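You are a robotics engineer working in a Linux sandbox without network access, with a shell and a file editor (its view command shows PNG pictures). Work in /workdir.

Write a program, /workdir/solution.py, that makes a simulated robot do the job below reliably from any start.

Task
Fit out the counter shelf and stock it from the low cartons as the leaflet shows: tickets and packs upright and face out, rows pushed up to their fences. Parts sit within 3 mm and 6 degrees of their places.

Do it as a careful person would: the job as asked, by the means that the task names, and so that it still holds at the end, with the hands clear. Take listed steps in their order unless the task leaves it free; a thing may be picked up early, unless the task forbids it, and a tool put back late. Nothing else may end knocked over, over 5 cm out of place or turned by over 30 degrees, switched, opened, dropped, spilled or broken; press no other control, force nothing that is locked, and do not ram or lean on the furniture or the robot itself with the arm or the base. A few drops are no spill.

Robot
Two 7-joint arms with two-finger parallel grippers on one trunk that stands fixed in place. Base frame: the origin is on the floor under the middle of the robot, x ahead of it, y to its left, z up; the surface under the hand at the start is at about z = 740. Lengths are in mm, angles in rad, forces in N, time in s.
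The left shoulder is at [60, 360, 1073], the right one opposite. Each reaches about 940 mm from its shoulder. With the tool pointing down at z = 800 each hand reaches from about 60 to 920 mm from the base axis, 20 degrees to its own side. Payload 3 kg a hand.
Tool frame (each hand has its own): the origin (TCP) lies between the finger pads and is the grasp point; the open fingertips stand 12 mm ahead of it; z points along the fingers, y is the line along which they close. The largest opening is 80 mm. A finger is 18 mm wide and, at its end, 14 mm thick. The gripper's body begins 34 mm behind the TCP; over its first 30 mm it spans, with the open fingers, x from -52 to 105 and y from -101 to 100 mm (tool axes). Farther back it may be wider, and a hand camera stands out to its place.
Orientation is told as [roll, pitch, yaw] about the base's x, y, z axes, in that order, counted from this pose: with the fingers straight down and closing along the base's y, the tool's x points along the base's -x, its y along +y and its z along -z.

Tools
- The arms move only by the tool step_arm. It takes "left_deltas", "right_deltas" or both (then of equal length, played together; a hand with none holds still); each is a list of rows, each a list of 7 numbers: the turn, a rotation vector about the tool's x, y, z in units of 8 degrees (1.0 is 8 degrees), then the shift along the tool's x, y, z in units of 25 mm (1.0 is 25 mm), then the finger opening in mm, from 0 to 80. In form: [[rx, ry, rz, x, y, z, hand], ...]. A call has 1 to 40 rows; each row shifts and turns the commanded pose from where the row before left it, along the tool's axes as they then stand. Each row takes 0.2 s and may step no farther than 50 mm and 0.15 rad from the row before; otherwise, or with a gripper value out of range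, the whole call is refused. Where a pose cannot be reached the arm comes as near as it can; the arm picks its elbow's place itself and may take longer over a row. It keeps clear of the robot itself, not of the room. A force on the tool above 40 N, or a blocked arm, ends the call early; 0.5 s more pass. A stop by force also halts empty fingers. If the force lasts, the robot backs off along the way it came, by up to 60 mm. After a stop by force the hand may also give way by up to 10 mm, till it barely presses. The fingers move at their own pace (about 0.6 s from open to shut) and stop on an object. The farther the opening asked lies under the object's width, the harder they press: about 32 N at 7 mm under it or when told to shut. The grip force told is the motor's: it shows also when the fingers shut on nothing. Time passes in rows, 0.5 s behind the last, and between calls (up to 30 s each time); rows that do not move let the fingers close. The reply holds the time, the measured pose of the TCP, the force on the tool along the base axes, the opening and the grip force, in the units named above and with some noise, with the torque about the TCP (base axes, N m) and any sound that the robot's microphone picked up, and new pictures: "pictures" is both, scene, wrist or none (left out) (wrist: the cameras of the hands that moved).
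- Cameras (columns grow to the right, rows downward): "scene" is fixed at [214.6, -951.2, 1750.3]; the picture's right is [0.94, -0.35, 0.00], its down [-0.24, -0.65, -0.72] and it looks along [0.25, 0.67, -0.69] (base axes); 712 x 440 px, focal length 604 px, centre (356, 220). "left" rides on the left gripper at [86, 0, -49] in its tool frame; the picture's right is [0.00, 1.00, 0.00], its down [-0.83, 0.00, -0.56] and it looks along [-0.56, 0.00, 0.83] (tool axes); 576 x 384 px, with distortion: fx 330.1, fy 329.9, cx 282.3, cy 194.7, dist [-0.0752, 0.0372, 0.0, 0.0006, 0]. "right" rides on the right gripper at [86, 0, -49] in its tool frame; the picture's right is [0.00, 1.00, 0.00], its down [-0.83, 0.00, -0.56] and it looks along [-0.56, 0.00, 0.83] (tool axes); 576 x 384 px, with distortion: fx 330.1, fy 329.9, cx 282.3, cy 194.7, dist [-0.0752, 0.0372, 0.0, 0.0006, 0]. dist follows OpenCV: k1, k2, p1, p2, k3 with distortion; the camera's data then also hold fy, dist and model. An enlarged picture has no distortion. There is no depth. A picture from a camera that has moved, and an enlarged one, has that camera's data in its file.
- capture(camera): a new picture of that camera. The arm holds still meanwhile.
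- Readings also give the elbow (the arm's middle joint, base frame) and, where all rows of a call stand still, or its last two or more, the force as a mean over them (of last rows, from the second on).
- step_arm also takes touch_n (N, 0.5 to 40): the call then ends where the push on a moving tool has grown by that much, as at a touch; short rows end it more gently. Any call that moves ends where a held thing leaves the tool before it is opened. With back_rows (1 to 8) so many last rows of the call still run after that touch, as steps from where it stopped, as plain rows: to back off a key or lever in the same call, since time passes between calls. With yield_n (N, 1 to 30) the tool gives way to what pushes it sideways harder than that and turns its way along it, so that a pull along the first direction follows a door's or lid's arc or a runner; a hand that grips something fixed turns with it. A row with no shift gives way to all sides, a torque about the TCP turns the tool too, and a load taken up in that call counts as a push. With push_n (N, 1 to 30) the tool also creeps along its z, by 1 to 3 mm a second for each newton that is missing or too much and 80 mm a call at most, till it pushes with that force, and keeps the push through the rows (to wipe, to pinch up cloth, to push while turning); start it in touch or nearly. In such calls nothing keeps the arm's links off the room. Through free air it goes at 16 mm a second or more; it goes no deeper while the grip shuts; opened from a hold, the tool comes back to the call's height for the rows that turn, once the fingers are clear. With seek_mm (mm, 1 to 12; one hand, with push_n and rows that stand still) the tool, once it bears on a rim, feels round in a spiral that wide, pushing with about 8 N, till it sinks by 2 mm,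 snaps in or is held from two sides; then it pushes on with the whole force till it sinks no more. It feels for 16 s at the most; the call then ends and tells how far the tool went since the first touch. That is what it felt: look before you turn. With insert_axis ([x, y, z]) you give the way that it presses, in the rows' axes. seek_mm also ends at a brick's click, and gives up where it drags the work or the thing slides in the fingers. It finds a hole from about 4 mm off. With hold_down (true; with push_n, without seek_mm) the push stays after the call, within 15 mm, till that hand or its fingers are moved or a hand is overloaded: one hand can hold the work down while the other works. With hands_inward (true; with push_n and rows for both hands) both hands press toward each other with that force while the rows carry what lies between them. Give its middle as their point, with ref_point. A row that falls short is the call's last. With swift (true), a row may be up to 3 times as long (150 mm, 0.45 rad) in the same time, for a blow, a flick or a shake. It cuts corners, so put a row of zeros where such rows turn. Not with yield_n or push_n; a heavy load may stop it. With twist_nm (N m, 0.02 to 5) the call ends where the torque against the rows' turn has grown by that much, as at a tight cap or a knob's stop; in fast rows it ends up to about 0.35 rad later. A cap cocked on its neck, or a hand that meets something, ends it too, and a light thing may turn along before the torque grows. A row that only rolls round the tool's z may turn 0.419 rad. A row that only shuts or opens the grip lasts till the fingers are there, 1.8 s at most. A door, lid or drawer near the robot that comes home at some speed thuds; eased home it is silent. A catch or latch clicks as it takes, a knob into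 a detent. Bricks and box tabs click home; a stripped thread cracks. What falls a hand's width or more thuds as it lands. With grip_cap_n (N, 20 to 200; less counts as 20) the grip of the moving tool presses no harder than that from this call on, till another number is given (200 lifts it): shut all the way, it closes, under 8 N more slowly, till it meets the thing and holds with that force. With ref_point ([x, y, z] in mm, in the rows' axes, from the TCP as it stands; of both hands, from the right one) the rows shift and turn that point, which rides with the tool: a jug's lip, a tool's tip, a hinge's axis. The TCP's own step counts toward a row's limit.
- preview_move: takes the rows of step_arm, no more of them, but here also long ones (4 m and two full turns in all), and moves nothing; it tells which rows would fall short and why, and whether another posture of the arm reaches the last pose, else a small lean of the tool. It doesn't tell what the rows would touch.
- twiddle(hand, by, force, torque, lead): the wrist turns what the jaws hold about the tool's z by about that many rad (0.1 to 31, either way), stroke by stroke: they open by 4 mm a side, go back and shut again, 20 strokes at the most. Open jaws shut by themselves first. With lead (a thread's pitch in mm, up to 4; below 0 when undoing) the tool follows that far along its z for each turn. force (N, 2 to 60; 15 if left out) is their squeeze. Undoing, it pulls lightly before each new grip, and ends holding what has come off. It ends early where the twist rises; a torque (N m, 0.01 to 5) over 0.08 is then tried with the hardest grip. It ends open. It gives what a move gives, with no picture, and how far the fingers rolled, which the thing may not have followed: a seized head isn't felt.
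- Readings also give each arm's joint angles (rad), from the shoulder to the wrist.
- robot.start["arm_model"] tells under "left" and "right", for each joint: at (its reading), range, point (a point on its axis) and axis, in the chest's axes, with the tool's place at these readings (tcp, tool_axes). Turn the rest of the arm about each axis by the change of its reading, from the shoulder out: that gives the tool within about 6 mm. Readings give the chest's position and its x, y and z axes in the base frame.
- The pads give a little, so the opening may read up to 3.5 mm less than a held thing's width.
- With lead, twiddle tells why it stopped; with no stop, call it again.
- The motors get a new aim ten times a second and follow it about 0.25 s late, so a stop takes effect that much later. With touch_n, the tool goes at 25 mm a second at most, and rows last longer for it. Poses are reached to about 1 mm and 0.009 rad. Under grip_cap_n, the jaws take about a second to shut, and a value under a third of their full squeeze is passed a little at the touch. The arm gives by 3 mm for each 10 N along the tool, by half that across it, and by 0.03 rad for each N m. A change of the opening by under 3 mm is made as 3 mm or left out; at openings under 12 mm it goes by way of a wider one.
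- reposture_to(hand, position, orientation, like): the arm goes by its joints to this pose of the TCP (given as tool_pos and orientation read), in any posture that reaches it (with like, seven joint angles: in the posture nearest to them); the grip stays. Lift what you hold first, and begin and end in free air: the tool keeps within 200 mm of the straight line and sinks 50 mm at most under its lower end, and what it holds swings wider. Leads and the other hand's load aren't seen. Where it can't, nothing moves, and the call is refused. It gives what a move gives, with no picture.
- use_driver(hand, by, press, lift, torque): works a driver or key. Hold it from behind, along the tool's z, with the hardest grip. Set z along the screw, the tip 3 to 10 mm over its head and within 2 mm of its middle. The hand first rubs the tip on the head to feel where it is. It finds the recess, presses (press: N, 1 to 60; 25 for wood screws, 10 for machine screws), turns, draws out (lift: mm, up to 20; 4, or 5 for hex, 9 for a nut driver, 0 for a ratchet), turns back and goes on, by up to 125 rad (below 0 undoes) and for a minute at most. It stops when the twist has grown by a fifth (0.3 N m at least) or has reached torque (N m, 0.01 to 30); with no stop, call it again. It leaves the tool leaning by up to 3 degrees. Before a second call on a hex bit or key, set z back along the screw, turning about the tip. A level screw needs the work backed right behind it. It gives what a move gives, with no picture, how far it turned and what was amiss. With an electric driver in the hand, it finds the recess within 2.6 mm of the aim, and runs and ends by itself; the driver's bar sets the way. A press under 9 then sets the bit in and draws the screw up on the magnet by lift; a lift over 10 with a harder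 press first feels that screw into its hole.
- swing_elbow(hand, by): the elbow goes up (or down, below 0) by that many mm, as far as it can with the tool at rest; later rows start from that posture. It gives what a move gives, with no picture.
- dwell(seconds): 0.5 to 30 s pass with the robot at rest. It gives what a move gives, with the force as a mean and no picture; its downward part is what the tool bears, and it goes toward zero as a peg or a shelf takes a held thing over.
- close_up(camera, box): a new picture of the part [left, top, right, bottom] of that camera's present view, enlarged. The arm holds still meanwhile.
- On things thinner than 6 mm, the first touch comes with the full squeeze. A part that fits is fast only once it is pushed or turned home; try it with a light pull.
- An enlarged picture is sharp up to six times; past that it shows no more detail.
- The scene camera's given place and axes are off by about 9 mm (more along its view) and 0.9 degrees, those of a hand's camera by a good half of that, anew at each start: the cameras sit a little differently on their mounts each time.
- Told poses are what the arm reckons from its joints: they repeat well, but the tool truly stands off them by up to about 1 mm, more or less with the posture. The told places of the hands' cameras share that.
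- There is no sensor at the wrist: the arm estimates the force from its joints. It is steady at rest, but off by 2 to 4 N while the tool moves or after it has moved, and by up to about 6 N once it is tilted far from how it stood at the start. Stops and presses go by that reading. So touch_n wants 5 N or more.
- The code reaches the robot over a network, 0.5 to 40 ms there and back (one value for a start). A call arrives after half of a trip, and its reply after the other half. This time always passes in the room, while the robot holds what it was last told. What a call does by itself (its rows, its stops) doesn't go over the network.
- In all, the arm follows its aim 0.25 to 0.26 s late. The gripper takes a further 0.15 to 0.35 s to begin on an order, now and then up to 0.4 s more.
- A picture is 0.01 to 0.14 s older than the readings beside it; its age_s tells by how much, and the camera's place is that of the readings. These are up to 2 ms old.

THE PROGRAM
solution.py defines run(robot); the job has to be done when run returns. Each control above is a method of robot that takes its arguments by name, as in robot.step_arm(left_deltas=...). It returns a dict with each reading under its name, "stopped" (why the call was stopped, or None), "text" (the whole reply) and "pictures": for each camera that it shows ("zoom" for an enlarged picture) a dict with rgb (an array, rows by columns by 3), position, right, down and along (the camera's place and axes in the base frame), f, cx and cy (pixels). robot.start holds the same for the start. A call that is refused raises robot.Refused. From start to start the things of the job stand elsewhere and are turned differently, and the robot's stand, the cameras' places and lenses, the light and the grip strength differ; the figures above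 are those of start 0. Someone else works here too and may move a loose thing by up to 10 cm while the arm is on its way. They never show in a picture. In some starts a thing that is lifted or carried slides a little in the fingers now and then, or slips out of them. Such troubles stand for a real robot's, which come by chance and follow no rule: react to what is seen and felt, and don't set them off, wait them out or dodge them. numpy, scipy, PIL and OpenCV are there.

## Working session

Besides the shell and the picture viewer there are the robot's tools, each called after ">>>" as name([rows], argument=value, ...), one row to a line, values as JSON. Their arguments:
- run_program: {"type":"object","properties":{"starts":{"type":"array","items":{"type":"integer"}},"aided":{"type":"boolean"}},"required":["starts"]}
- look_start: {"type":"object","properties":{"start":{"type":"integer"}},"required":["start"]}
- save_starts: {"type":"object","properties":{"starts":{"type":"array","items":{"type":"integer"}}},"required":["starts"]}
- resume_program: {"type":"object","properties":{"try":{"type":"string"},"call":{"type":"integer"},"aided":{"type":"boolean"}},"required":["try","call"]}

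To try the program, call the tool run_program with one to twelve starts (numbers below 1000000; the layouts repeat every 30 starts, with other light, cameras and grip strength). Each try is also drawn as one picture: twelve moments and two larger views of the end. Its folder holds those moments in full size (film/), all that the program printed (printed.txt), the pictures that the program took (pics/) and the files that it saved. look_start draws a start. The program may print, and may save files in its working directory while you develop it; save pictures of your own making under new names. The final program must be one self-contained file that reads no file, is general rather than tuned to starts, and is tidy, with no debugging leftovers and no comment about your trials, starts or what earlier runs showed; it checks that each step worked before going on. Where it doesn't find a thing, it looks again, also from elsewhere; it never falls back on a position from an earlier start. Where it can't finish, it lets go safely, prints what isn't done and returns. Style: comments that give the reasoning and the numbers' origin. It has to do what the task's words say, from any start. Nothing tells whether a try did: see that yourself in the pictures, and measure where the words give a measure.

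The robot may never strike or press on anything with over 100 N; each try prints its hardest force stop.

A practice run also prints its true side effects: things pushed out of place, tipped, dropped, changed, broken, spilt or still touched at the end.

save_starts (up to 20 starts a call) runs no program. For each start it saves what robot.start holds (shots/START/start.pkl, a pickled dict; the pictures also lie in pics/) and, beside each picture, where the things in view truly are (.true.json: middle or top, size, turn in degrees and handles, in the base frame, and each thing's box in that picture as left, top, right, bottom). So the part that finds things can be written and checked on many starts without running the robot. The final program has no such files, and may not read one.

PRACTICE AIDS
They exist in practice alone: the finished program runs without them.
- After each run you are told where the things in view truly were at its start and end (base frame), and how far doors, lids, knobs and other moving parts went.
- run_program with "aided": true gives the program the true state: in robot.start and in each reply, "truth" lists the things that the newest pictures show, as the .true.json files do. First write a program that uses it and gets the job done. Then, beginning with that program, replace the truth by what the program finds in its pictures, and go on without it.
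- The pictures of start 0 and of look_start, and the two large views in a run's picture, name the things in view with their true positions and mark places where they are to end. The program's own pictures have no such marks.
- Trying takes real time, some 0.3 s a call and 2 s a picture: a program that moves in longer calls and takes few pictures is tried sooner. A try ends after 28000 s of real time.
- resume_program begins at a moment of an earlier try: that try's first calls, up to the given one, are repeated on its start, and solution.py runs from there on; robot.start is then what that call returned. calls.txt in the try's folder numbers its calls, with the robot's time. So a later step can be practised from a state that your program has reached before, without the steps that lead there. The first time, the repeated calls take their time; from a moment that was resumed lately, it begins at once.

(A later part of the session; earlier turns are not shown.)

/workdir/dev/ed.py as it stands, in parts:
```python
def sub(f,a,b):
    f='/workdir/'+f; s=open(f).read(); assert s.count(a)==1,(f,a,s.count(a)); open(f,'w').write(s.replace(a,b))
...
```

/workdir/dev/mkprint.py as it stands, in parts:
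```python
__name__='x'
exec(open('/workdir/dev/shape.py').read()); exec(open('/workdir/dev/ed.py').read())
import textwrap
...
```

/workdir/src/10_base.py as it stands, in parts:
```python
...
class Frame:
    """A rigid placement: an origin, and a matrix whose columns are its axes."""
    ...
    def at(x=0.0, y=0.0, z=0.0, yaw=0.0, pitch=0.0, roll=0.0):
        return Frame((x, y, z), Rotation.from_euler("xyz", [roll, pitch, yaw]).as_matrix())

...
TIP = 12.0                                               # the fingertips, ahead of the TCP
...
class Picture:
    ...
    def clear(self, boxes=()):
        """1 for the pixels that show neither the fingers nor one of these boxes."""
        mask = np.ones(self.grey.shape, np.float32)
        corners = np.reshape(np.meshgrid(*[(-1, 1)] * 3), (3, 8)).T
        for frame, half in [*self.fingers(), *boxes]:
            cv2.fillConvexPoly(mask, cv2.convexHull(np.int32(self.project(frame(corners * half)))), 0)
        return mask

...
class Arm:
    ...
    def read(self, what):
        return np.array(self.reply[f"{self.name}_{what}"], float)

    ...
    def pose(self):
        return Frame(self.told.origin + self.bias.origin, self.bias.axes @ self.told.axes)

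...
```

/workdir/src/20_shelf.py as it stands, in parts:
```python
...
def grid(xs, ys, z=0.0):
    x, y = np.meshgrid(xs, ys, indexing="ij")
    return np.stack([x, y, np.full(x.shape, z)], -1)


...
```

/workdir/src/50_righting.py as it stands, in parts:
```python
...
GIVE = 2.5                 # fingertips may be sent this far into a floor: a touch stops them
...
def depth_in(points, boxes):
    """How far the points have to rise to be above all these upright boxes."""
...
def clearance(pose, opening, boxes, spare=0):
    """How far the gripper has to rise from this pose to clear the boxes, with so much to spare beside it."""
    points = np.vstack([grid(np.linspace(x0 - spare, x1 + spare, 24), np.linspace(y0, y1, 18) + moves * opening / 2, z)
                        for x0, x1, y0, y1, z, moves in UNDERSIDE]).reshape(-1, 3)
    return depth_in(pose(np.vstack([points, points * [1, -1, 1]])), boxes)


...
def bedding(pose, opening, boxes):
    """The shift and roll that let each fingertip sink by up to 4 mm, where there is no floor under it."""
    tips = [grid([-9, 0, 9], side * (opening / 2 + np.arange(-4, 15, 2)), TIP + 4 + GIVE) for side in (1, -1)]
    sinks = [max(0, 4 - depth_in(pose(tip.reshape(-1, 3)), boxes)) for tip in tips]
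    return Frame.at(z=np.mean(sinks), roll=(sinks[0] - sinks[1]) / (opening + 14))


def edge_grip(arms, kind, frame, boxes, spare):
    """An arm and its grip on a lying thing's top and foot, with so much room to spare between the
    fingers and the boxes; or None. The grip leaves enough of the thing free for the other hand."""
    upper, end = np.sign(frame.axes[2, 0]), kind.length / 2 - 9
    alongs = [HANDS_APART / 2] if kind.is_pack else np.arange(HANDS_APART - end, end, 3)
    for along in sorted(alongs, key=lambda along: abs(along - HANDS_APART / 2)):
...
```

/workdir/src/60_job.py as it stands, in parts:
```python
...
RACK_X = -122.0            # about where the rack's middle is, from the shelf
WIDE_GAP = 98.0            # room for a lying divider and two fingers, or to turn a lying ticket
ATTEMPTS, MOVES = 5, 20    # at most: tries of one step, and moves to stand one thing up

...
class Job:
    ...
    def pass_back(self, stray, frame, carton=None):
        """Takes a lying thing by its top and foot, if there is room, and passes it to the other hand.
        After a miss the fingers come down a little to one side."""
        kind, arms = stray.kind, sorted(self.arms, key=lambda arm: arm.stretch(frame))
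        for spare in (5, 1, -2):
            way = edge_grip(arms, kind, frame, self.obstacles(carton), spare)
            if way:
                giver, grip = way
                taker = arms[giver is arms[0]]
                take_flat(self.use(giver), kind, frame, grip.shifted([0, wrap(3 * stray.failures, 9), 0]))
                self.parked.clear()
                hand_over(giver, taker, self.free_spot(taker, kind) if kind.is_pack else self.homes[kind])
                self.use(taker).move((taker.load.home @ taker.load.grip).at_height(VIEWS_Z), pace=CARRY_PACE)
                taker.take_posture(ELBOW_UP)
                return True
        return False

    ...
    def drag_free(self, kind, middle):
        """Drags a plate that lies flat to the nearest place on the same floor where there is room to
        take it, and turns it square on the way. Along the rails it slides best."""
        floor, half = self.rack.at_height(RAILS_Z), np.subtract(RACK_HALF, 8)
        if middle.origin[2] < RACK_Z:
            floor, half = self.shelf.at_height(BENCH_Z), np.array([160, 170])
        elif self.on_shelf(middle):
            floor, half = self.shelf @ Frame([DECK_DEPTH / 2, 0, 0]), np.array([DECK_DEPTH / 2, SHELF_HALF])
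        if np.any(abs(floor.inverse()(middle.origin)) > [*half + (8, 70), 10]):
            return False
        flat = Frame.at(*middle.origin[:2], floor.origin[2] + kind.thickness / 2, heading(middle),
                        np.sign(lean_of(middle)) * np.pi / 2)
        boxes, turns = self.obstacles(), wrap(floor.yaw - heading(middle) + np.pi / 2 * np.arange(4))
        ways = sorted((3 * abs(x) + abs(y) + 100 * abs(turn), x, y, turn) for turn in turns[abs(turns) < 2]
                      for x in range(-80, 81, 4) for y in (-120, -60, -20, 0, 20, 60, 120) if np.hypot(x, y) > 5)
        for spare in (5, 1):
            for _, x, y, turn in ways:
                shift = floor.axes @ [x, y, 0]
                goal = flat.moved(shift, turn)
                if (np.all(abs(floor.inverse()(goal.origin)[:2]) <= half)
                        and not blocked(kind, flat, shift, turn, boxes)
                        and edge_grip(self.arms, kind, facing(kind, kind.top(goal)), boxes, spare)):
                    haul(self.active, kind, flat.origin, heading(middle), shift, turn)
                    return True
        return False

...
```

View /workdir/view/a.jpg

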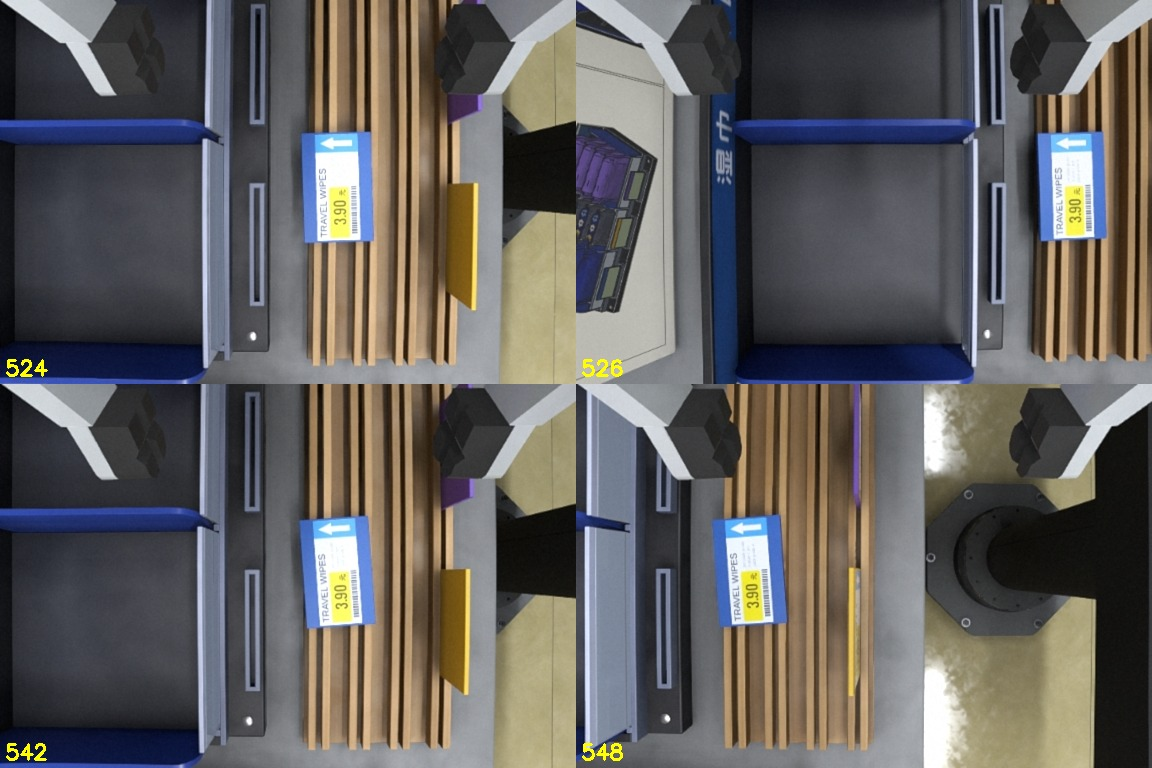

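```bash
cd /workdir && cat dev/ed.py && cat > /tmp/e1.py <<'EOF'
exec(open('/workdir/dev/ed.py').read())
sub(R, '''    """The shift and roll that let each fingertip sink by up to 4 mm, where there is no floor under it."""
    tips = [grid([-9, 0, 9], side * (opening / 2 + np.arange(-4, 15, 2)), TIP + 4 + GIVE) for side in (1, -1)]
    sinks = [max(0, 4 - depth_in(pose(tip.reshape(-1, 3)), boxes)) for tip in tips]
    return Frame.at(z=np.mean(sinks), roll=(sinks[0] - sinks[1]) / (opening + 14))
''', '''    """The shift and roll that let each fingertip sink by up to 4 mm, where there is no floor under
    it and as far as the gripper's body stays clear."""
    tips = [grid([-9, 0, 9], side * (opening / 2 + np.arange(-4, 15, 2)), TIP + 4 + GIVE) for side in (1, -1)]
    room = np.array([4 - depth_in(pose(tip.reshape(-1, 3)), boxes) for tip in tips])
    for most in (4, 3, 2, 1):
        left, right = room.clip(0, most)
        bed = Frame.at(z=(left + right) / 2, roll=(left - right) / (opening + 14))
        if not clearance(pose @ bed, opening, boxes):
            return bed
    return Frame()
''')
sub(J, 'WIDE_GAP = 98.0 ', 'WIDE_GAP = 102.0')
sub(J, '''        for spare in (5, 1):
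            for _, x, y, turn in ways:''', '''        for spare in SPARES:
            for _, x, y, turn in ways:''')
sub(J, '''        for spare in (5, 1, -2):''', '''        for spare in SPARES:''')
sub(J, '''ATTEMPTS, MOVES = 5, 20''', '''SPARES = (5, 1, -2)        # mm beside the fingers: what is wished for, and what will do
ATTEMPTS, MOVES = 5, 20''')
EOF
python3 /tmp/e1.py; ./build.sh d; python3 dev/fake.py; cat dev/exp15.py dev/drops.py; cat dev/x.sh build.sh
```

```text
def sub(f,a,b):
    f='/workdir/'+f; s=open(f).read(); assert s.count(a)==1,(f,a,s.count(a)); open(f,'w').write(s.replace(a,b))
def cut(f,a,b,new):
    f='/workdir/'+f; s=open(f).read(); i=s.index(a); j=s.index(b,i) if b else len(s); open(f,'w').write(s[:i]+new+s[j:])
B,SH,T,H,J='src/10_base.py','src/20_shelf.py','src/30_things.py','src/40_handling.py','src/60_job.py'
F,R='src/45_finding.py','src/50_righting.py'
divider -92 100 778 -35 ['swing', 'shove'] True [-111.  157.  791.] -1.57 0.6
divider -60 -100 753 110 ['take', 'draw'] True [ -88. -100.  778.] 0.0 0.4
divider -80 -100 758 90 ['take', 'draw', 'gap', 'swing', 'drag'] True [-104. -100.  776.] 0.02 9.2
divider -105 100 758 90 ['take'] True [-109.  121. 1000.] -1.55 0.3
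short fence -140 0 757.5 90 ['take', 'draw', 'gap', 'swing', 'drag'] True [-140.  -20.  775.] 0.02 0.2
short fence -53 0 750 -65 ['take', 'draw'] True [-90.  -1. 777.] 0.0 0.0
short fence -52 0 750 115 ['take', 'draw', 'gap'] True [-96.   1. 774.] 0.02 0.0
blue ticket -50 130 755 55 ['take', 'draw'] True [-42. 130. 786.] 0.0 0.0
blue ticket -50 130 755 -125 ['take', 'draw'] True [-42. 130. 786.] 0.0 0.0
blue ticket -32 130 766.5 90 ['take', 'draw'] True [-42. 130. 786.] 0.0 0.0
blue ticket 30 130 769.5 90 ['take', 'draw', 'gap', 'swing', 'drag'] True [ 58. 130. 788.] -1.57 1.5
divider 100 -30 770 90 ['take'] True [ -73. -126. 1000.] 1.59 0.0
short fence 30 0 769.5 90 ['take'] True [-137.  -26. 1000.] 1.59 0.0
blue ticket -150 120 762 50 ['swing'] True [-170.  120.  783.] -1.57 0.5
long fence -152 150 772 -40 ['swing'] True [-138.  175.  784.] -1.57 0.5
divider -64 100 742 90 ['take', 'draw', 'gap'] True [-173.   -1.  774.] 0.02 0.4
divider -64 101 742 90 ['take', 'draw', 'gap', 'swing', 'drag'] True [-84. 101. 760.] 0.0 11.4
blue ticket -62 101 741.5 90 ['take', 'draw', 'gap', 'swing', 'drag'] True [-90. 101. 759.] -1.57 1.6
short fence -58 101 741.5 90 ['take', 'draw', 'gap', 'swing', 'drag'] True [-82.  41. 759.] 0.0 2.8
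divider -62 102 750 107 ['take', 'draw', 'gap'] True [-107.    0.  774.] 0.02 0.4
def run(robot):
    job=Job(Spy(robot)); job.begin()
    todo=[]
    DROP['test']=lambda arm: bool(todo) and todo.pop()
    DROP['tilt']=(.03,.15); DROP['across']=.2; DROP['gap']=.7
    for kind,x,y in STEPS[:10]:
        todo[:]=[kind is not DIVIDER or _rng.random()<.5]
        p=job.do(kind,x,y)
        if p: print('FAILED',p); break
ATTEMPTS=2; MOVES=10
# ---- practice drops: the hand tilts and opens during chosen lifts
_rng=np.random.default_rng()
_carry=carry
DROP=dict(test=lambda arm:False)
def carry(arm, place):
    if not DROP['test'](arm): return _carry(arm, place)
    kind, grip = arm.load.kind, arm.load.grip
    tallest = DECK_Z + (kind.height if kind.is_pack else DIVIDER.height - SEAT_DEPTH)
    up, *across, _ = arm.way_to(place @ grip, tallest + SAG + kind.height + grip.origin[2])
    tilt=_rng.choice([-1,1])*_rng.uniform(*DROP.get('tilt',(.03,.2)))
    if _rng.random()<DROP.get('across',0):
        arm.move(up,pace=CARRY_PACE); up=across[_rng.integers(len(across))].shifted(10*UP)
    elif _rng.random()<DROP.get('gap',0):
        arm.move(up,pace=CARRY_PACE); up=up.moved([arm.shelf.origin[0]+_rng.uniform(-100,-35)-up.origin[0],0,10],_rng.normal()*.08)
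    arm.move(up.shifted(-_rng.uniform(0,20)*UP)@Frame.at(roll=tilt),pace=CARRY_PACE)
    arm.load=None; arm.opening=max(12,arm.width+8); arm.step([[0.]*6]*3)
    raise Astray("drop",kind,arm.pose@grip.inverse())
#!/bin/sh
# x.sh EXPFILE : build an experiment
cd /workdir; cat src/*.py dev/debug.py dev/resume.py dev/drops.py $1 > solution.py; python3 -m py_compile solution.py
#!/bin/sh
# ./build.sh [debug]
cd /workdir
if [ -n "$1" ]; then cat src/*.py dev/debug.py > solution.py
else cat src/*.py | grep -v '^ *\(log\|held\|lane\|located\|surveyed\)(' > solution.py; fi
python3 -m py_compile solution.py
```

```bash
cd /workdir && sed -n 1,100p src/10_base.py; cat dev/debug.py
```

```text
from collections import Counter, namedtuple

import cv2
import numpy as np
from scipy.ndimage import gaussian_filter, gaussian_filter1d, map_coordinates
from scipy.optimize import least_squares, minimize
from scipy.spatial.transform import Rotation

# ---------------------------------------------------------------- geometry

UP = np.array([0.0, 0.0, 1.0])


class Frame:
    """A rigid placement: an origin, and a matrix whose columns are its axes."""

    def __init__(self, origin=(0, 0, 0), axes=None):
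        self.origin = np.array(origin, float)
        self.axes = np.eye(3) if axes is None else np.array(axes, float)

    @staticmethod
    def at(x=0.0, y=0.0, z=0.0, yaw=0.0, pitch=0.0, roll=0.0):
        return Frame((x, y, z), Rotation.from_euler("xyz", [roll, pitch, yaw]).as_matrix())

    @staticmethod
    def twist(six):
        """From a shift and a rotation vector."""
        return Frame(six[:3], Rotation.from_rotvec(six[3:]).as_matrix())

    def __matmul__(self, other):
        return Frame(self(other.origin), self.axes @ other.axes)

    def __call__(self, points):
        return np.asarray(points, float) @ self.axes.T + self.origin

    def inverse(self):
        return Frame(-self.origin @ self.axes, self.axes.T)

    def shifted(self, by):
        return Frame(self.origin + by, self.axes)

    def moved(self, shift, turn):
        """Shifted, and turned about the vertical."""
        return Frame(self.origin + shift, Frame.at(yaw=turn).axes @ self.axes)

    def at_height(self, z):
        return Frame([*self.origin[:2], z], self.axes)

    @property
    def yaw(self):
        return np.arctan2(self.axes[1, 0], self.axes[0, 0])


def wrap(angle, period=2 * np.pi):
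    return (angle + period / 2) % period - period / 2


def unit(vectors):
    return vectors / (np.linalg.norm(vectors, axis=-1, keepdims=True) + 1e-12)


def hidden(eye, points, boxes):
    """Which points lie behind one of the boxes (frame, half sizes), seen from the eye."""
    behind = np.zeros(len(points), bool)
    for frame, half in boxes:
        into = frame.inverse()
        start = into(eye)
        way = into(points) - start + 1e-9
        a, b = (-np.array(half) - start) / way, (np.array(half) - start) / way
        enter, leave = np.minimum(a, b).max(1), np.maximum(a, b).min(1)
        behind |= (enter < leave) & (enter < 1) & (leave > 0)
    return behind


class Trouble(Exception):
    """A step did not work out; the text says how."""


class Astray(Trouble):
    """A thing of this kind has left the hand or its place; the frame is where it last was."""

    def __init__(self, text, kind, frame):
        super().__init__(text)
        self.kind, self.frame = kind, frame


# ---------------------------------------------------------------- the robot

FINGERS_DOWN = Frame(axes=np.diag([-1.0, 1.0, -1.0]))   # the tool at roll = pitch = yaw = 0
CAMERA_LEAN = 0.5975                                     # of the hand camera, toward the fingers
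CAMERA = Frame([86, 0, -49], np.transpose([[0, 1, 0],
                                           [-np.cos(CAMERA_LEAN), 0, -np.sin(CAMERA_LEAN)],
                                           [-np.sin(CAMERA_LEAN), 0, np.cos(CAMERA_LEAN)]]))
TIP = 12.0                                               # the fingertips, ahead of the TCP
ROW_MM, ROW_RAD, MAX_ROWS = 45.0, 0.14, 40               # a little under step_arm's limits
WRIST_BACK, WRIST_ASIDE = 207.0, 88.0                    # the wrist's middle, from the TCP
WRIST_SPAN = (222.0, 712.0)                              # from the shoulder, inside the elbow's stops
NEAR, REACH = 312.0, 795.0                               # the same for the TCP with the fingers down
ELBOW_UP = (0.0, -0.4, 0.0, 2.6, 0.0, 0.9, -0.8)
TRUNK_X = 290.0                                          # the wrist stays this far ahead of the trunk

# ---- development wrapper (not part of the final program)
import pickle as _pk, time as _tm
np.set_printoptions(precision=2, suppress=True, linewidth=200)
_LOG = []
def log(*a):
    if not _LOG: _LOG.append(open('log.txt', 'w'))
    print(*a, file=_LOG[0], flush=True)
class Spy:
    def __init__(s, robot):
        s.r = robot; s.start = robot.start; s.Refused = robot.Refused; s.n = 0; s.truths = []; s.truth = robot.start.get('truth')
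    def __getattr__(s, name):
        f = getattr(s.r, name)
        def g(**k):
            r = f(**k); s.n += 1
            if r.get('truth'): s.truth = r['truth']
            if r.get('pictures'): s.truths = s.truths[-5:]+[r.get('truth') or []]
            if name == 'step_arm':
                for h in ('left', 'right'):
                    if h + '_deltas' in k:
                        o = {a: b for a, b in k.items() if 'deltas' not in a}
                        extra = [l for l in r['text'].split('\n') if not l.startswith(('left_', 'right_', 'chest', 'clock', 'left joints', 'right joints', 'head', 'stops so'))]
                        log(f"   #{s.n} t{r['clock']} {h[0]} n{len(k[h+'_deltas'])} {r[h+'_tool_pos']} {r[h+'_orientation']} F{r[h+'_contact_force']} w{r[h+'_grip_width']}/{k[h+'_deltas'][-1][6]:.0f} g{r[h+'_grip_force']}", o or '', ' '.join(extra)[:230])
            else: log(f"   #{s.n} {name}", r.get(k.get('hand','')+'_joint angles'))
            return r
        return g
_look = Arm.look
def _look2(self):
    p = _look(self); keep(p); return p
def keep(p, data=None):
    a = p.arm
    data = dict(data or a.reply['pictures'][a.name]); data['rgb'] = cv2.imencode('.png', np.asarray(data['rgb'], np.uint8))[1]
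    _pk.dump(dict(pic=data, arm=a.name, cast=a.cast, mount=a.mount, bleed=getattr(a, 'bleed', 0.2), shelf=a.shelf and (a.shelf.origin, a.shelf.axes), truth=a.robot.truth,
                  read={k: v for k, v in a.reply.items() if k not in ('pictures', 'text', 'truth')}), open(f'p{a.robot.n:03d}.pkl', 'wb'))
Arm.look = _look2

_NAMES={'divider':'lane','long fence':'long','short fence':'short'}
def _true(arm, kind, near):
    nm=_NAMES.get(kind.name,kind.name.split()[0])
    T=[t for t in (arm.robot.truth or []) if t['name'].startswith(nm) and np.linalg.norm(t['centre']-near)<60]
    return min(T,key=lambda t:np.linalg.norm(t['centre']-near)) if T else None
def true_of(arm, kind, frame):
    c=frame([0,0,-kind.height/2]); t=_true(arm,kind,c)
    return t and f"err {c-t['centre']} yaw {t['yaw']+90} tilt {t['tilt']}"
def held(arm, kind, tag):
    f=arm.pose@arm.load.grip.inverse()@Frame([0,0,-kind.height/2]); t=_true(arm,kind,f.origin)
    log('HELD',tag,arm.robot.n,kind.name,t and f"{f.inverse()(t['centre'])} tilt {t['tilt']}")
def lane(arm, kind):
    log('LANE',[(x['name'][:3],arm.shelf.inverse()(x['centre']).round(1).tolist(),x['yaw'],x['tilt']) for x in arm.robot.truth or [] if x['name'][:4]==kind.name[:4] and abs(x['centre'][1]-arm.shelf.origin[1])<200])
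def located(arm, kind, last, boxes, found):
    n=arm.robot.n; nm=_NAMES.get(kind.name,kind.name.split()[0])
    T={tuple(t['centre']):t for tr in arm.robot.truths[-5:] for t in tr if t['name'].startswith(nm)}
    T=[t for t in T.values() if t['tilt']>8 or all(np.linalg.norm(t['centre']-b[0].origin)>12 for b in boxes)]
    t=min(T,key=lambda t:np.linalg.norm((t['centre']-last.origin)[:2])) if T else None
    if t and t['tilt']<8 and np.linalg.norm((t['centre']-last.origin)[:2])>150: t=None
    _pk.dump(dict(kind=kind.name,last=(last.origin,last.axes),boxes=[(f.origin,f.axes,h) for f,h in boxes],truth=t),open(f'loc{n:04d}.pk','wb'))
    s,f=found[0]; e=Rotation.from_matrix(f.axes).as_euler('ZXY',True)
    msg=f"  L{n} {s:.2f}/{found[1][0] if found[1:] else 0:.2f} {f.origin.round().astype(int)} {e.round().astype(int)} "+(f"err {(f.origin-t['centre']).round().astype(int)} y{t['yaw']+90:.0f} t{t['tilt']}" if t else '')
    log(msg); print(f' L{n}:t{t["tilt"] if t else None}'+('?' if not t or np.linalg.norm(f.origin-t['centre'])>9 else ''),end='')
_run=run
def run(robot): _run(Spy(robot))
def surveyed(job):
    T={tuple(t['centre']):t for tr in job.robot.truths[-2:] for t in tr}
    for k,f,s in job.standing:
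        nm=_NAMES.get(k.name,k.name.split()[0]); c=f([0,0,-k.height/2])
        e=min((c-t['centre'] for t in T.values() if t['name'].startswith(nm)),key=np.linalg.norm,default=None)
        log('SURVEY',k.name,s,c,e)
```

```bash
cd /workdir && cat > /tmp/e2.py <<'EOF'
exec(open('/workdir/dev/ed.py').read())
sub(B, '''from collections import Counter, namedtuple
''', '''"""Fits out the counter shelf and stocks it, in the leaflet's order: four dividers, three fences,
three tickets, and then a row each of travel, pocket and lavender packs.

Everything is measured with the hand cameras. Each arm first looks at the shelf from several sides,
which tells both where the shelf is and how its camera sits on the mount. A thing is found from high
up, measured from straight above just before it is taken, set down by touch, and checked in its place.
Whatever falls is looked for, stood up again and taken anew.

"Plates" are the dividers, fences and tickets. Lengths are in mm, angles in rad and forces in N. The
robot's figures are from its description; those of the furniture and the things were measured on them.
"""
from collections import Counter, namedtuple
''')
EOF
python3 /tmp/e2.py; ./build.sh d
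```

```text
(no output)
```

>>> run_program(starts=[92,93,94,95,96,97,98,99])

```text
start 92: the program ran to its end; ended at 1465 s after 706 calls; force stops 0; side effects: none; picture: runs/063_start92/film.png
truly, at the start (base frame, mm): lane divider middle [396.0, 257.0, 774.0], turned -90.0 degrees; lane divider middle [394.0, 57.0, 774.0], turned -90.0 degrees; lane divider middle [427.0, 257.0, 774.0], turned -90.0 degrees; lane divider middle [425.0, 57.0, 774.0], turned -90.0 degrees; long front fence middle [365.0, 307.0, 767.0], turned -90.0 degrees; blue price ticket middle [332.0, 33.0, 771.0], turned -90.0 degrees; short front fence middle [364.0, 158.0, 767.0], turned -90.0 degrees; yellow price ticket middle [334.0, 283.0, 771.0], turned -90.0 degrees; long front fence middle [363.0, 9.0, 767.0], turned -90.0 degrees; purple price ticket middle [333.0, 158.0, 771.0], turned -90.0 degrees; lavender wipes pack middle [422.0, 498.0, 787.0], turned -80.0 degrees; pocket wipes pack middle [485.0, 507.0, 777.0], turned -84.0 degrees; travel wipes pack middle [547.0, 516.0, 776.0], turned -81.0 degrees; lavender wipes pack middle [609.0, 525.0, 787.0], turned 97.0 degrees; pocket wipes pack middle [672.0, 534.0, 777.0], turned -80.0 degrees; travel wipes pack middle [421.0, -189.0, 776.0], turned -87.0 degrees
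truly, at the end (base frame, mm): lane divider middle [592.0, 206.0, 784.0], turned 0.0 degrees; lane divider middle [592.0, 94.0, 784.0], turned 0.0 degrees; lane divider middle [592.0, 354.0, 784.0], turned 0.0 degrees; lane divider middle [592.0, -56.0, 784.0], turned 180.0 degrees; long front fence middle [514.0, 280.0, 777.0], turned -90.0 degrees; blue price ticket middle [490.0, 280.0, 782.0], turned -90.0 degrees; short front fence middle [514.0, 151.0, 777.0], turned -90.0 degrees; yellow price ticket middle [490.0, 151.0, 781.0], turned -90.0 degrees; long front fence middle [514.0, 20.0, 777.0], turned -90.0 degrees; purple price ticket middle [490.0, 20.0, 781.0], turned -90.0 degrees; lavender wipes pack middle [623.0, 20.0, 811.0], turned -90.0 degrees; pocket wipes pack middle [568.0, 150.0, 801.0], turned -91.0 degrees; travel wipes pack middle [606.0, 280.0, 800.0], turned -90.0 degrees; lavender wipes pack middle [593.0, 20.0, 811.0], turned -90.0 degrees; pocket wipes pack middle [603.0, 151.0, 801.0], turned -90.0 degrees; travel wipes pack middle [570.0, 280.0, 800.0], turned -90.0 degrees

 104 divider it does not sit in its slot;
 131 divider it does not stand in its slot;
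 274 yellow ticket the fingers did not close on it; L289:tNone? L301:tNone? L313:tNone? L323:tNone? L333:tNone? L345:tNone? L355:tNone? 355 it is lost; L372:tNone? L384:tNone? L396:tNone? L406:tNone? L416:tNone? L428:tNone? 428 it is lost;

start 93: the program ran to its end; ended at 905 s after 437 calls; force stops 0; side effects: none; picture: runs/063_start93/film.png
truly, at the start (base frame, mm): lane divider middle [413.0, 200.0, 774.0], turned -90.0 degrees; lane divider middle [413.0, 0.0, 774.0], turned -90.0 degrees; lane divider middle [444.0, 200.0, 774.0], turned -90.0 degrees; lane divider middle [444.0, 0.0, 774.0], turned -90.0 degrees; long front fence middle [382.0, 249.0, 767.0], turned -90.0 degrees; blue price ticket middle [351.0, -25.0, 771.0], turned -90.0 degrees; short front fence middle [382.0, 100.0, 767.0], turned -90.0 degrees; yellow price ticket middle [351.0, 225.0, 771.0], turned -90.0 degrees; long front fence middle [382.0, -49.0, 767.0], turned -90.0 degrees; purple price ticket middle [351.0, 100.0, 771.0], turned -90.0 degrees; lavender wipes pack middle [432.0, 509.0, 787.0], turned -107.0 degrees; pocket wipes pack middle [492.0, 489.0, 777.0], turned -110.0 degrees; travel wipes pack middle [552.0, 469.0, 776.0], turned -107.0 degrees; lavender wipes pack middle [612.0, 449.0, 787.0], turned 71.0 degrees; pocket wipes pack middle [672.0, 430.0, 777.0], turned -106.0 degrees; travel wipes pack middle [402.0, -243.0, 776.0], turned -84.0 degrees
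truly, at the end (base frame, mm): lane divider middle [592.0, 304.0, 784.0], turned 0.0 degrees; lane divider middle [592.0, -104.0, 784.0], turned 180.0 degrees; lane divider middle [592.0, 44.0, 784.0], turned 0.0 degrees; short front fence middle [514.0, 99.0, 777.0], turned -90.0 degrees; yellow price ticket middle [491.0, 100.0, 782.0], turned -90.0 degrees; long front fence middle [514.0, -31.0, 777.0], turned -90.0 degrees; purple price ticket middle [490.0, -30.0, 781.0], turned -90.0 degrees; lavender wipes pack middle [563.0, -29.0, 811.0], turned -90.0 degrees; pocket wipes pack middle [567.0, 101.0, 801.0], turned -90.0 degrees; travel wipes pack middle [607.0, 229.0, 800.0], turned -90.0 degrees; lavender wipes pack middle [533.0, -30.0, 811.0], turned -90.0 degrees; pocket wipes pack middle [603.0, 101.0, 801.0], turned -90.0 degrees; lavender wipes pack middle [593.0, -32.0, 811.0], turned -90.0 degrees; pocket wipes pack middle [533.0, 101.0, 801.0], turned -90.0 degrees; lavender wipes pack middle [623.0, -30.0, 811.0], turned -90.0 degrees; pink face wipes pack middle [430.0, 680.0, 798.0], turned -88.0 degrees

start 94: the program ran to its end; ended at 953 s after 451 calls; force stops 0; side effects: none; picture: runs/063_start94/film.png
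truly, at the start (base frame, mm): lane divider middle [363.0, 100.0, 774.0], turned -90.0 degrees; lane divider middle [363.0, -100.0, 774.0], turned -90.0 degrees; lane divider middle [394.0, 100.0, 774.0], turned -90.0 degrees; lane divider middle [394.0, -100.0, 774.0], turned -90.0 degrees; long front fence middle [332.0, 149.0, 767.0], turned -90.0 degrees; blue price ticket middle [301.0, -125.0, 771.0], turned -90.0 degrees; short front fence middle [332.0, 0.0, 767.0], turned -90.0 degrees; yellow price ticket middle [301.0, 125.0, 771.0], turned -90.0 degrees; long front fence middle [332.0, -149.0, 767.0], turned -90.0 degrees; purple price ticket middle [301.0, 0.0, 771.0], turned -90.0 degrees; lavender wipes pack middle [386.0, 331.0, 787.0], turned -76.0 degrees; pocket wipes pack middle [448.0, 345.0, 777.0], turned -79.0 degrees; travel wipes pack middle [509.0, 358.0, 776.0], turned -76.0 degrees; lavender wipes pack middle [570.0, 372.0, 787.0], turned 102.0 degrees; pocket wipes pack middle [632.0, 386.0, 777.0], turned -75.0 degrees; travel wipes pack middle [354.0, -328.0, 776.0], turned -91.0 degrees
truly, at the end (base frame, mm): lane divider middle [542.0, 56.0, 784.0], turned 0.0 degrees; lane divider middle [541.0, -204.0, 784.0], turned -180.0 degrees; lane divider middle [542.0, -56.0, 784.0], turned -180.0 degrees; long front fence middle [464.0, 130.0, 777.0], turned -90.0 degrees; blue price ticket middle [440.0, 131.0, 782.0], turned -90.0 degrees; short front fence middle [464.0, 0.0, 777.0], turned -90.0 degrees; yellow price ticket middle [440.0, 0.0, 781.0], turned -90.0 degrees; long front fence middle [464.0, -130.0, 777.0], turned -90.0 degrees; purple price ticket middle [440.0, -130.0, 782.0], turned -90.0 degrees; lavender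 wipes pack middle [483.0, -129.0, 811.0], turned -90.0 degrees; pocket wipes pack middle [518.0, 0.0, 801.0], turned -90.0 degrees; lavender wipes pack middle [513.0, -130.0, 811.0], turned -90.0 degrees; pocket wipes pack middle [552.0, 0.0, 801.0], turned -90.0 degrees; lavender wipes pack middle [543.0, -130.0, 811.0], turned -90.0 degrees; pocket wipes pack middle [483.0, 1.0, 801.0], turned -90.0 degrees; travel wipes pack middle [484.0, 130.0, 800.0], turned -90.0 degrees

start 95: the program ran to its end; ended at 936 s after 444 calls; force stops 0; side effects: none; picture: runs/063_start95/film.png
truly, at the start (base frame, mm): lane divider middle [462.0, 161.0, 774.0], turned -91.0 degrees; lane divider middle [460.0, -39.0, 774.0], turned -91.0 degrees; lane divider middle [493.0, 161.0, 774.0], turned -91.0 degrees; lane divider middle [491.0, -39.0, 774.0], turned -91.0 degrees; long front fence middle [432.0, 210.0, 767.0], turned -91.0 degrees; blue price ticket middle [398.0, -64.0, 771.0], turned -91.0 degrees; short front fence middle [430.0, 61.0, 767.0], turned -91.0 degrees; yellow price ticket middle [400.0, 186.0, 771.0], turned -91.0 degrees; long front fence middle [429.0, -88.0, 767.0], turned -91.0 degrees; lavender wipes pack middle [410.0, 389.0, 787.0], turned -84.0 degrees; pocket wipes pack middle [473.0, 395.0, 777.0], turned -87.0 degrees; travel wipes pack middle [536.0, 400.0, 776.0], turned -84.0 degrees; lavender wipes pack middle [599.0, 405.0, 787.0], turned 94.0 degrees; pocket wipes pack middle [661.0, 410.0, 777.0], turned -83.0 degrees; travel wipes pack middle [403.0, -274.0, 776.0], turned -91.0 degrees; lavender wipes pack middle [466.0, -277.0, 787.0], turned -94.0 degrees
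truly, at the end (base frame, mm): lane divider middle [642.0, 254.0, 784.0], turned 0.0 degrees; lane divider middle [642.0, -6.0, 784.0], turned -180.0 degrees; lane divider middle [642.0, 106.0, 784.0], turned 0.0 degrees; lane divider middle [643.0, -154.0, 784.0], turned -180.0 degrees; long front fence middle [564.0, 180.0, 777.0], turned -90.0 degrees; blue price ticket middle [540.0, 180.0, 781.0], turned -90.0 degrees; short front fence middle [564.0, 51.0, 777.0], turned -90.0 degrees; yellow price ticket middle [540.0, 50.0, 781.0], turned -90.0 degrees; long front fence middle [565.0, -80.0, 777.0], turned -90.0 degrees; purple price ticket middle [539.0, -80.0, 782.0], turned -90.0 degrees; lavender wipes pack middle [612.0, -80.0, 811.0], turned -90.0 degrees; pocket wipes pack middle [618.0, 51.0, 801.0], turned -90.0 degrees; travel wipes pack middle [658.0, 178.0, 800.0], turned -90.0 degrees; lavender wipes pack middle [582.0, -80.0, 811.0], turned -90.0 degrees; pocket wipes pack middle [652.0, 50.0, 801.0], turned -90.0 degrees; travel wipes pack middle [620.0, 180.0, 800.0], turned -90.0 degrees

start 96: the program ran to its end; ended at 2068 s after 1053 calls; force stops 3, the hardest at 85 N; side effects: none; picture: runs/063_start96/film.png
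truly, at the start (base frame, mm): lane divider middle [363.0, 164.0, 774.0], turned -91.0 degrees; lane divider middle [359.0, -36.0, 774.0], turned -91.0 degrees; lane divider middle [394.0, 163.0, 774.0], turned -91.0 degrees; lane divider middle [390.0, -37.0, 774.0], turned -91.0 degrees; long front fence middle [333.0, 213.0, 767.0], turned -91.0 degrees; blue price ticket middle [296.0, -60.0, 771.0], turned -91.0 degrees; short front fence middle [330.0, 64.0, 767.0], turned -91.0 degrees; yellow price ticket middle [301.0, 190.0, 771.0], turned -91.0 degrees; long front fence middle [327.0, -85.0, 767.0], turned -91.0 degrees; purple price ticket middle [299.0, 65.0, 771.0], turned -91.0 degrees; lavender wipes pack middle [423.0, 395.0, 787.0], turned -88.0 degrees; pocket wipes pack middle [486.0, 396.0, 777.0], turned -91.0 degrees; travel wipes pack middle [549.0, 397.0, 776.0], turned -88.0 degrees; lavender wipes pack middle [612.0, 398.0, 787.0], turned 90.0 degrees; pocket wipes pack middle [675.0, 399.0, 777.0], turned -87.0 degrees; travel wipes pack middle [323.0, -279.0, 776.0], turned -93.0 degrees
truly, at the end (base frame, mm): lane divider middle [542.0, 254.0, 784.0], turned 0.0 degrees; lane divider middle [541.0, -154.0, 784.0], turned 0.0 degrees; long front fence middle [349.0, 212.0, 767.0], turned -91.0 degrees; blue price ticket middle [440.0, 180.0, 782.0], turned -90.0 degrees; short front fence middle [464.0, 162.0, 777.0], turned -90.0 degrees; travel wipes pack middle [558.0, 180.0, 800.0], turned -90.0 degrees; lavender wipes pack middle [544.0, -79.0, 811.0], turned -90.0 degrees; travel wipes pack middle [522.0, 179.0, 800.0], turned -90.0 degrees; lavender wipes pack middle [574.0, -80.0, 811.0], turned -90.0 degrees; travel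 wipes pack middle [485.0, 180.0, 800.0], turned -90.0 degrees; lavender wipes pack middle [514.0, -80.0, 811.0], turned -90.0 degrees; pink face wipes pack middle [445.0, 720.0, 798.0], turned -93.0 degrees; green hand wipes pack middle [510.0, 630.0, 798.0], turned -93.0 degrees; blue lens wipes pack middle [510.0, 720.0, 798.0], turned -88.0 degrees; low carton middle [445.0, 675.0, 753.0], turned -90.0 degrees; teal sample box lid flap middle [450.0, -583.0, 741.0], turned to 0.0 degrees (shut 90.0, open 0.0)
truly, parts that move: teal sample box lid flap turns from 90 (shut) to 0 (open) degrees: 0 at the start, 0 to 0 on the way, 0 at the end

 116 divider it does not sit in its slot;
 299 short fence the fingers did not get round it;
 318 short fence the fingers did not get round it; L333:tNone?
 338 short fence the fingers did not close on it; L351:tNone? 358 the fingers did not get round it; L371:tNone? L390:tNone? 393 the fingers did not get round it; L406:tNone? 409 the fingers did not get round it; L422:tNone? 423 the right arm was stopped: stopped in row 8 (right hand): the force on the tool passed its limit at 60 N (the readings are from after the stop); the commanded pose is now the measured one; L436:tNone? 437 the right arm was stopped: stopped in row 8 (right hand): the force on the tool passed its limit at 85 N (the readings are from after the stop); the commanded pose is now the measured one; L450:tNone? L464:tNone? L482:tNone? 485 the fingertips did not come down on it; L498:tNone? 499 the right arm was stopped: stopped in row 8 (right hand): the force on the tool passed its limit at 75 N (the readings are from after the stop); the commanded pose is now the measured one; L512:tNone? 515 the fingertips did not come down on it; L546:tNone? 549 the fingertips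 did not come down on it; L562:tNone? 565 the fingertips did not come down on it; L578:tNone? 581 the fingertips did not come down on it; L594:tNone? 597 the fingertips did not come down on it; L610:tNone? 617 the fingers did not get round it; L630:tNone? 633 the fingers did not get round it; L646:tNone? 649 the fingers did not get round it; L662:tNone?
 960 lavender pack it no longer stands where it was; L973:tNone? L990:tNone? L1033:tNone?Not done: the short fence at (-2, 0) on the shelf: it has fallen and could not be stood up

start 97: the program ran to its end; ended at 907 s after 423 calls; force stops 0; side effects: none; picture: runs/063_start97/film.png
truly, at the start (base frame, mm): lane divider middle [413.0, 200.0, 774.0], turned -90.0 degrees; lane divider middle [413.0, 0.0, 774.0], turned -90.0 degrees; lane divider middle [444.0, 200.0, 774.0], turned -90.0 degrees; lane divider middle [444.0, 0.0, 774.0], turned -90.0 degrees; long front fence middle [382.0, 249.0, 767.0], turned -90.0 degrees; blue price ticket middle [351.0, -25.0, 771.0], turned -90.0 degrees; short front fence middle [382.0, 100.0, 767.0], turned -90.0 degrees; yellow price ticket middle [351.0, 225.0, 771.0], turned -90.0 degrees; long front fence middle [382.0, -49.0, 767.0], turned -90.0 degrees; purple price ticket middle [351.0, 100.0, 771.0], turned -90.0 degrees; lavender wipes pack middle [465.0, 504.0, 787.0], turned -104.0 degrees; pocket wipes pack middle [526.0, 487.0, 777.0], turned -108.0 degrees; travel wipes pack middle [587.0, 470.0, 776.0], turned -105.0 degrees; lavender wipes pack middle [647.0, 453.0, 787.0], turned 73.0 degrees; pocket wipes pack middle [708.0, 436.0, 777.0], turned -104.0 degrees; travel wipes pack middle [408.0, -237.0, 776.0], turned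 -86.0 degrees
truly, at the end (base frame, mm): lane divider middle [593.0, -104.0, 784.0], turned -180.0 degrees; lane divider middle [592.0, 44.0, 784.0], turned 0.0 degrees; short front fence middle [514.0, 100.0, 777.0], turned -90.0 degrees; yellow price ticket middle [490.0, 100.0, 782.0], turned -90.0 degrees; long front fence middle [514.0, -30.0, 777.0], turned -90.0 degrees; purple price ticket middle [490.0, -30.0, 781.0], turned -90.0 degrees; lavender wipes pack middle [533.0, -30.0, 811.0], turned -90.0 degrees; pocket wipes pack middle [567.0, 99.0, 801.0], turned -90.0 degrees; lavender wipes pack middle [563.0, -29.0, 811.0], turned -90.0 degrees; pocket wipes pack middle [603.0, 100.0, 801.0], turned -90.0 degrees; lavender wipes pack middle [593.0, -30.0, 811.0], turned -90.0 degrees; pocket wipes pack middle [533.0, 101.0, 801.0], turned -90.0 degrees; lavender wipes pack middle [623.0, -31.0, 811.0], turned -90.0 degrees; pink face wipes pack middle [430.0, 680.0, 798.0], turned -88.0 degrees; blue lens wipes pack middle [495.0, 680.0, 798.0], turned -93.0 degrees; green hand wipes pack middle [430.0, 770.0, 798.0], turned -88.0 degrees

start 98: the program ran to its end; ended at 1008 s after 480 calls; force stops 0; side effects: none; picture: runs/063_start98/film.png
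truly, at the start (base frame, mm): lane divider middle [412.0, 117.0, 774.0], turned -94.0 degrees; lane divider middle [400.0, -83.0, 774.0], turned -94.0 degrees; lane divider middle [443.0, 115.0, 774.0], turned -94.0 degrees; lane divider middle [431.0, -85.0, 774.0], turned -94.0 degrees; long front fence middle [384.0, 168.0, 767.0], turned -94.0 degrees; blue price ticket middle [336.0, -104.0, 771.0], turned -94.0 degrees; short front fence middle [375.0, 19.0, 767.0], turned -94.0 degrees; yellow price ticket middle [352.0, 146.0, 771.0], turned -94.0 degrees; long front fence middle [366.0, -130.0, 767.0], turned -94.0 degrees; purple price ticket middle [344.0, 21.0, 771.0], turned -94.0 degrees; lavender wipes pack middle [461.0, 412.0, 787.0], turned -89.0 degrees; pocket wipes pack middle [524.0, 412.0, 777.0], turned -92.0 degrees; travel wipes pack middle [587.0, 412.0, 776.0], turned -89.0 degrees; lavender wipes pack middle [650.0, 412.0, 787.0], turned 89.0 degrees; pocket wipes pack middle [713.0, 411.0, 777.0], turned -88.0 degrees; travel wipes pack middle [435.0, -306.0, 776.0], turned -89.0 degrees
truly, at the end (base frame, mm): lane divider middle [592.0, 254.0, 784.0], turned 0.0 degrees; lane divider middle [591.0, -6.0, 784.0], turned -180.0 degrees; lane divider middle [592.0, 107.0, 784.0], turned 0.0 degrees; lane divider middle [593.0, -154.0, 784.0], turned -180.0 degrees; long front fence middle [514.0, 181.0, 777.0], turned -90.0 degrees; blue price ticket middle [490.0, 180.0, 781.0], turned -90.0 degrees; short front fence middle [514.0, 51.0, 777.0], turned -90.0 degrees; yellow price ticket middle [489.0, 51.0, 782.0], turned -90.0 degrees; long front fence middle [514.0, -79.0, 777.0], turned -90.0 degrees; purple price ticket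 middle [489.0, -79.0, 782.0], turned -90.0 degrees; lavender wipes pack middle [532.0, -80.0, 811.0], turned -90.0 degrees; pocket wipes pack middle [567.0, 50.0, 801.0], turned -90.0 degrees; travel wipes pack middle [608.0, 180.0, 800.0], turned -90.0 degrees; lavender wipes pack middle [562.0, -78.0, 811.0], turned -90.0 degrees; pocket wipes pack middle [603.0, 50.0, 801.0], turned -90.0 degrees; travel wipes pack middle [570.0, 179.0, 800.0], turned -90.0 degrees

start 99: the program ran to its end; ended at 1010 s after 471 calls; force stops 0; side effects: none; picture: runs/063_start99/film.png
truly, at the start (base frame, mm): lane divider middle [463.0, 157.0, 774.0], turned -90.0 degrees; lane divider middle [462.0, -43.0, 774.0], turned -90.0 degrees; lane divider middle [494.0, 156.0, 774.0], turned -90.0 degrees; lane divider middle [493.0, -44.0, 774.0], turned -90.0 degrees; long front fence middle [432.0, 206.0, 767.0], turned -90.0 degrees; blue price ticket middle [400.0, -68.0, 771.0], turned -90.0 degrees; short front fence middle [432.0, 57.0, 767.0], turned -90.0 degrees; yellow price ticket middle [401.0, 182.0, 771.0], turned -90.0 degrees; long front fence middle [431.0, -92.0, 767.0], turned -90.0 degrees; purple price ticket middle [401.0, 57.0, 771.0], turned -90.0 degrees; lavender wipes pack middle [442.0, 386.0, 787.0], turned -87.0 degrees; pocket wipes pack middle [505.0, 388.0, 777.0], turned -90.0 degrees; travel wipes pack middle [568.0, 390.0, 776.0], turned -87.0 degrees; lavender wipes pack middle [631.0, 392.0, 787.0], turned 91.0 degrees; pocket wipes pack middle [694.0, 394.0, 777.0], turned -86.0 degrees; travel wipes pack middle [468.0, -303.0, 776.0], turned -82.0 degrees
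truly, at the end (base frame, mm): lane divider middle [642.0, 254.0, 784.0], turned 0.0 degrees; lane divider middle [641.0, -154.0, 784.0], turned 180.0 degrees; lane divider middle [642.0, 106.0, 784.0], turned 0.0 degrees; lane divider middle [643.0, -6.0, 784.0], turned 180.0 degrees; long front fence middle [564.0, 180.0, 777.0], turned -90.0 degrees; blue price ticket middle [541.0, 180.0, 782.0], turned -90.0 degrees; short front fence middle [564.0, 50.0, 777.0], turned -90.0 degrees; yellow price ticket middle [540.0, 50.0, 781.0], turned -90.0 degrees; long front fence middle [564.0, -80.0, 777.0], turned -90.0 degrees; purple price ticket middle [541.0, -80.0, 782.0], turned -90.0 degrees; lavender wipes pack middle [614.0, -78.0, 811.0], turned -90.0 degrees; pocket wipes pack middle [619.0, 51.0, 801.0], turned -90.0 degrees; travel wipes pack middle [658.0, 180.0, 800.0], turned -90.0 degrees; lavender wipes pack middle [584.0, -81.0, 811.0], turned -90.0 degrees; pocket wipes pack middle [653.0, 51.0, 801.0], turned -90.0 degrees; travel wipes pack middle [620.0, 181.0, 800.0], turned -90.0 degrees

 41 divider it slipped out of the fingers;
```

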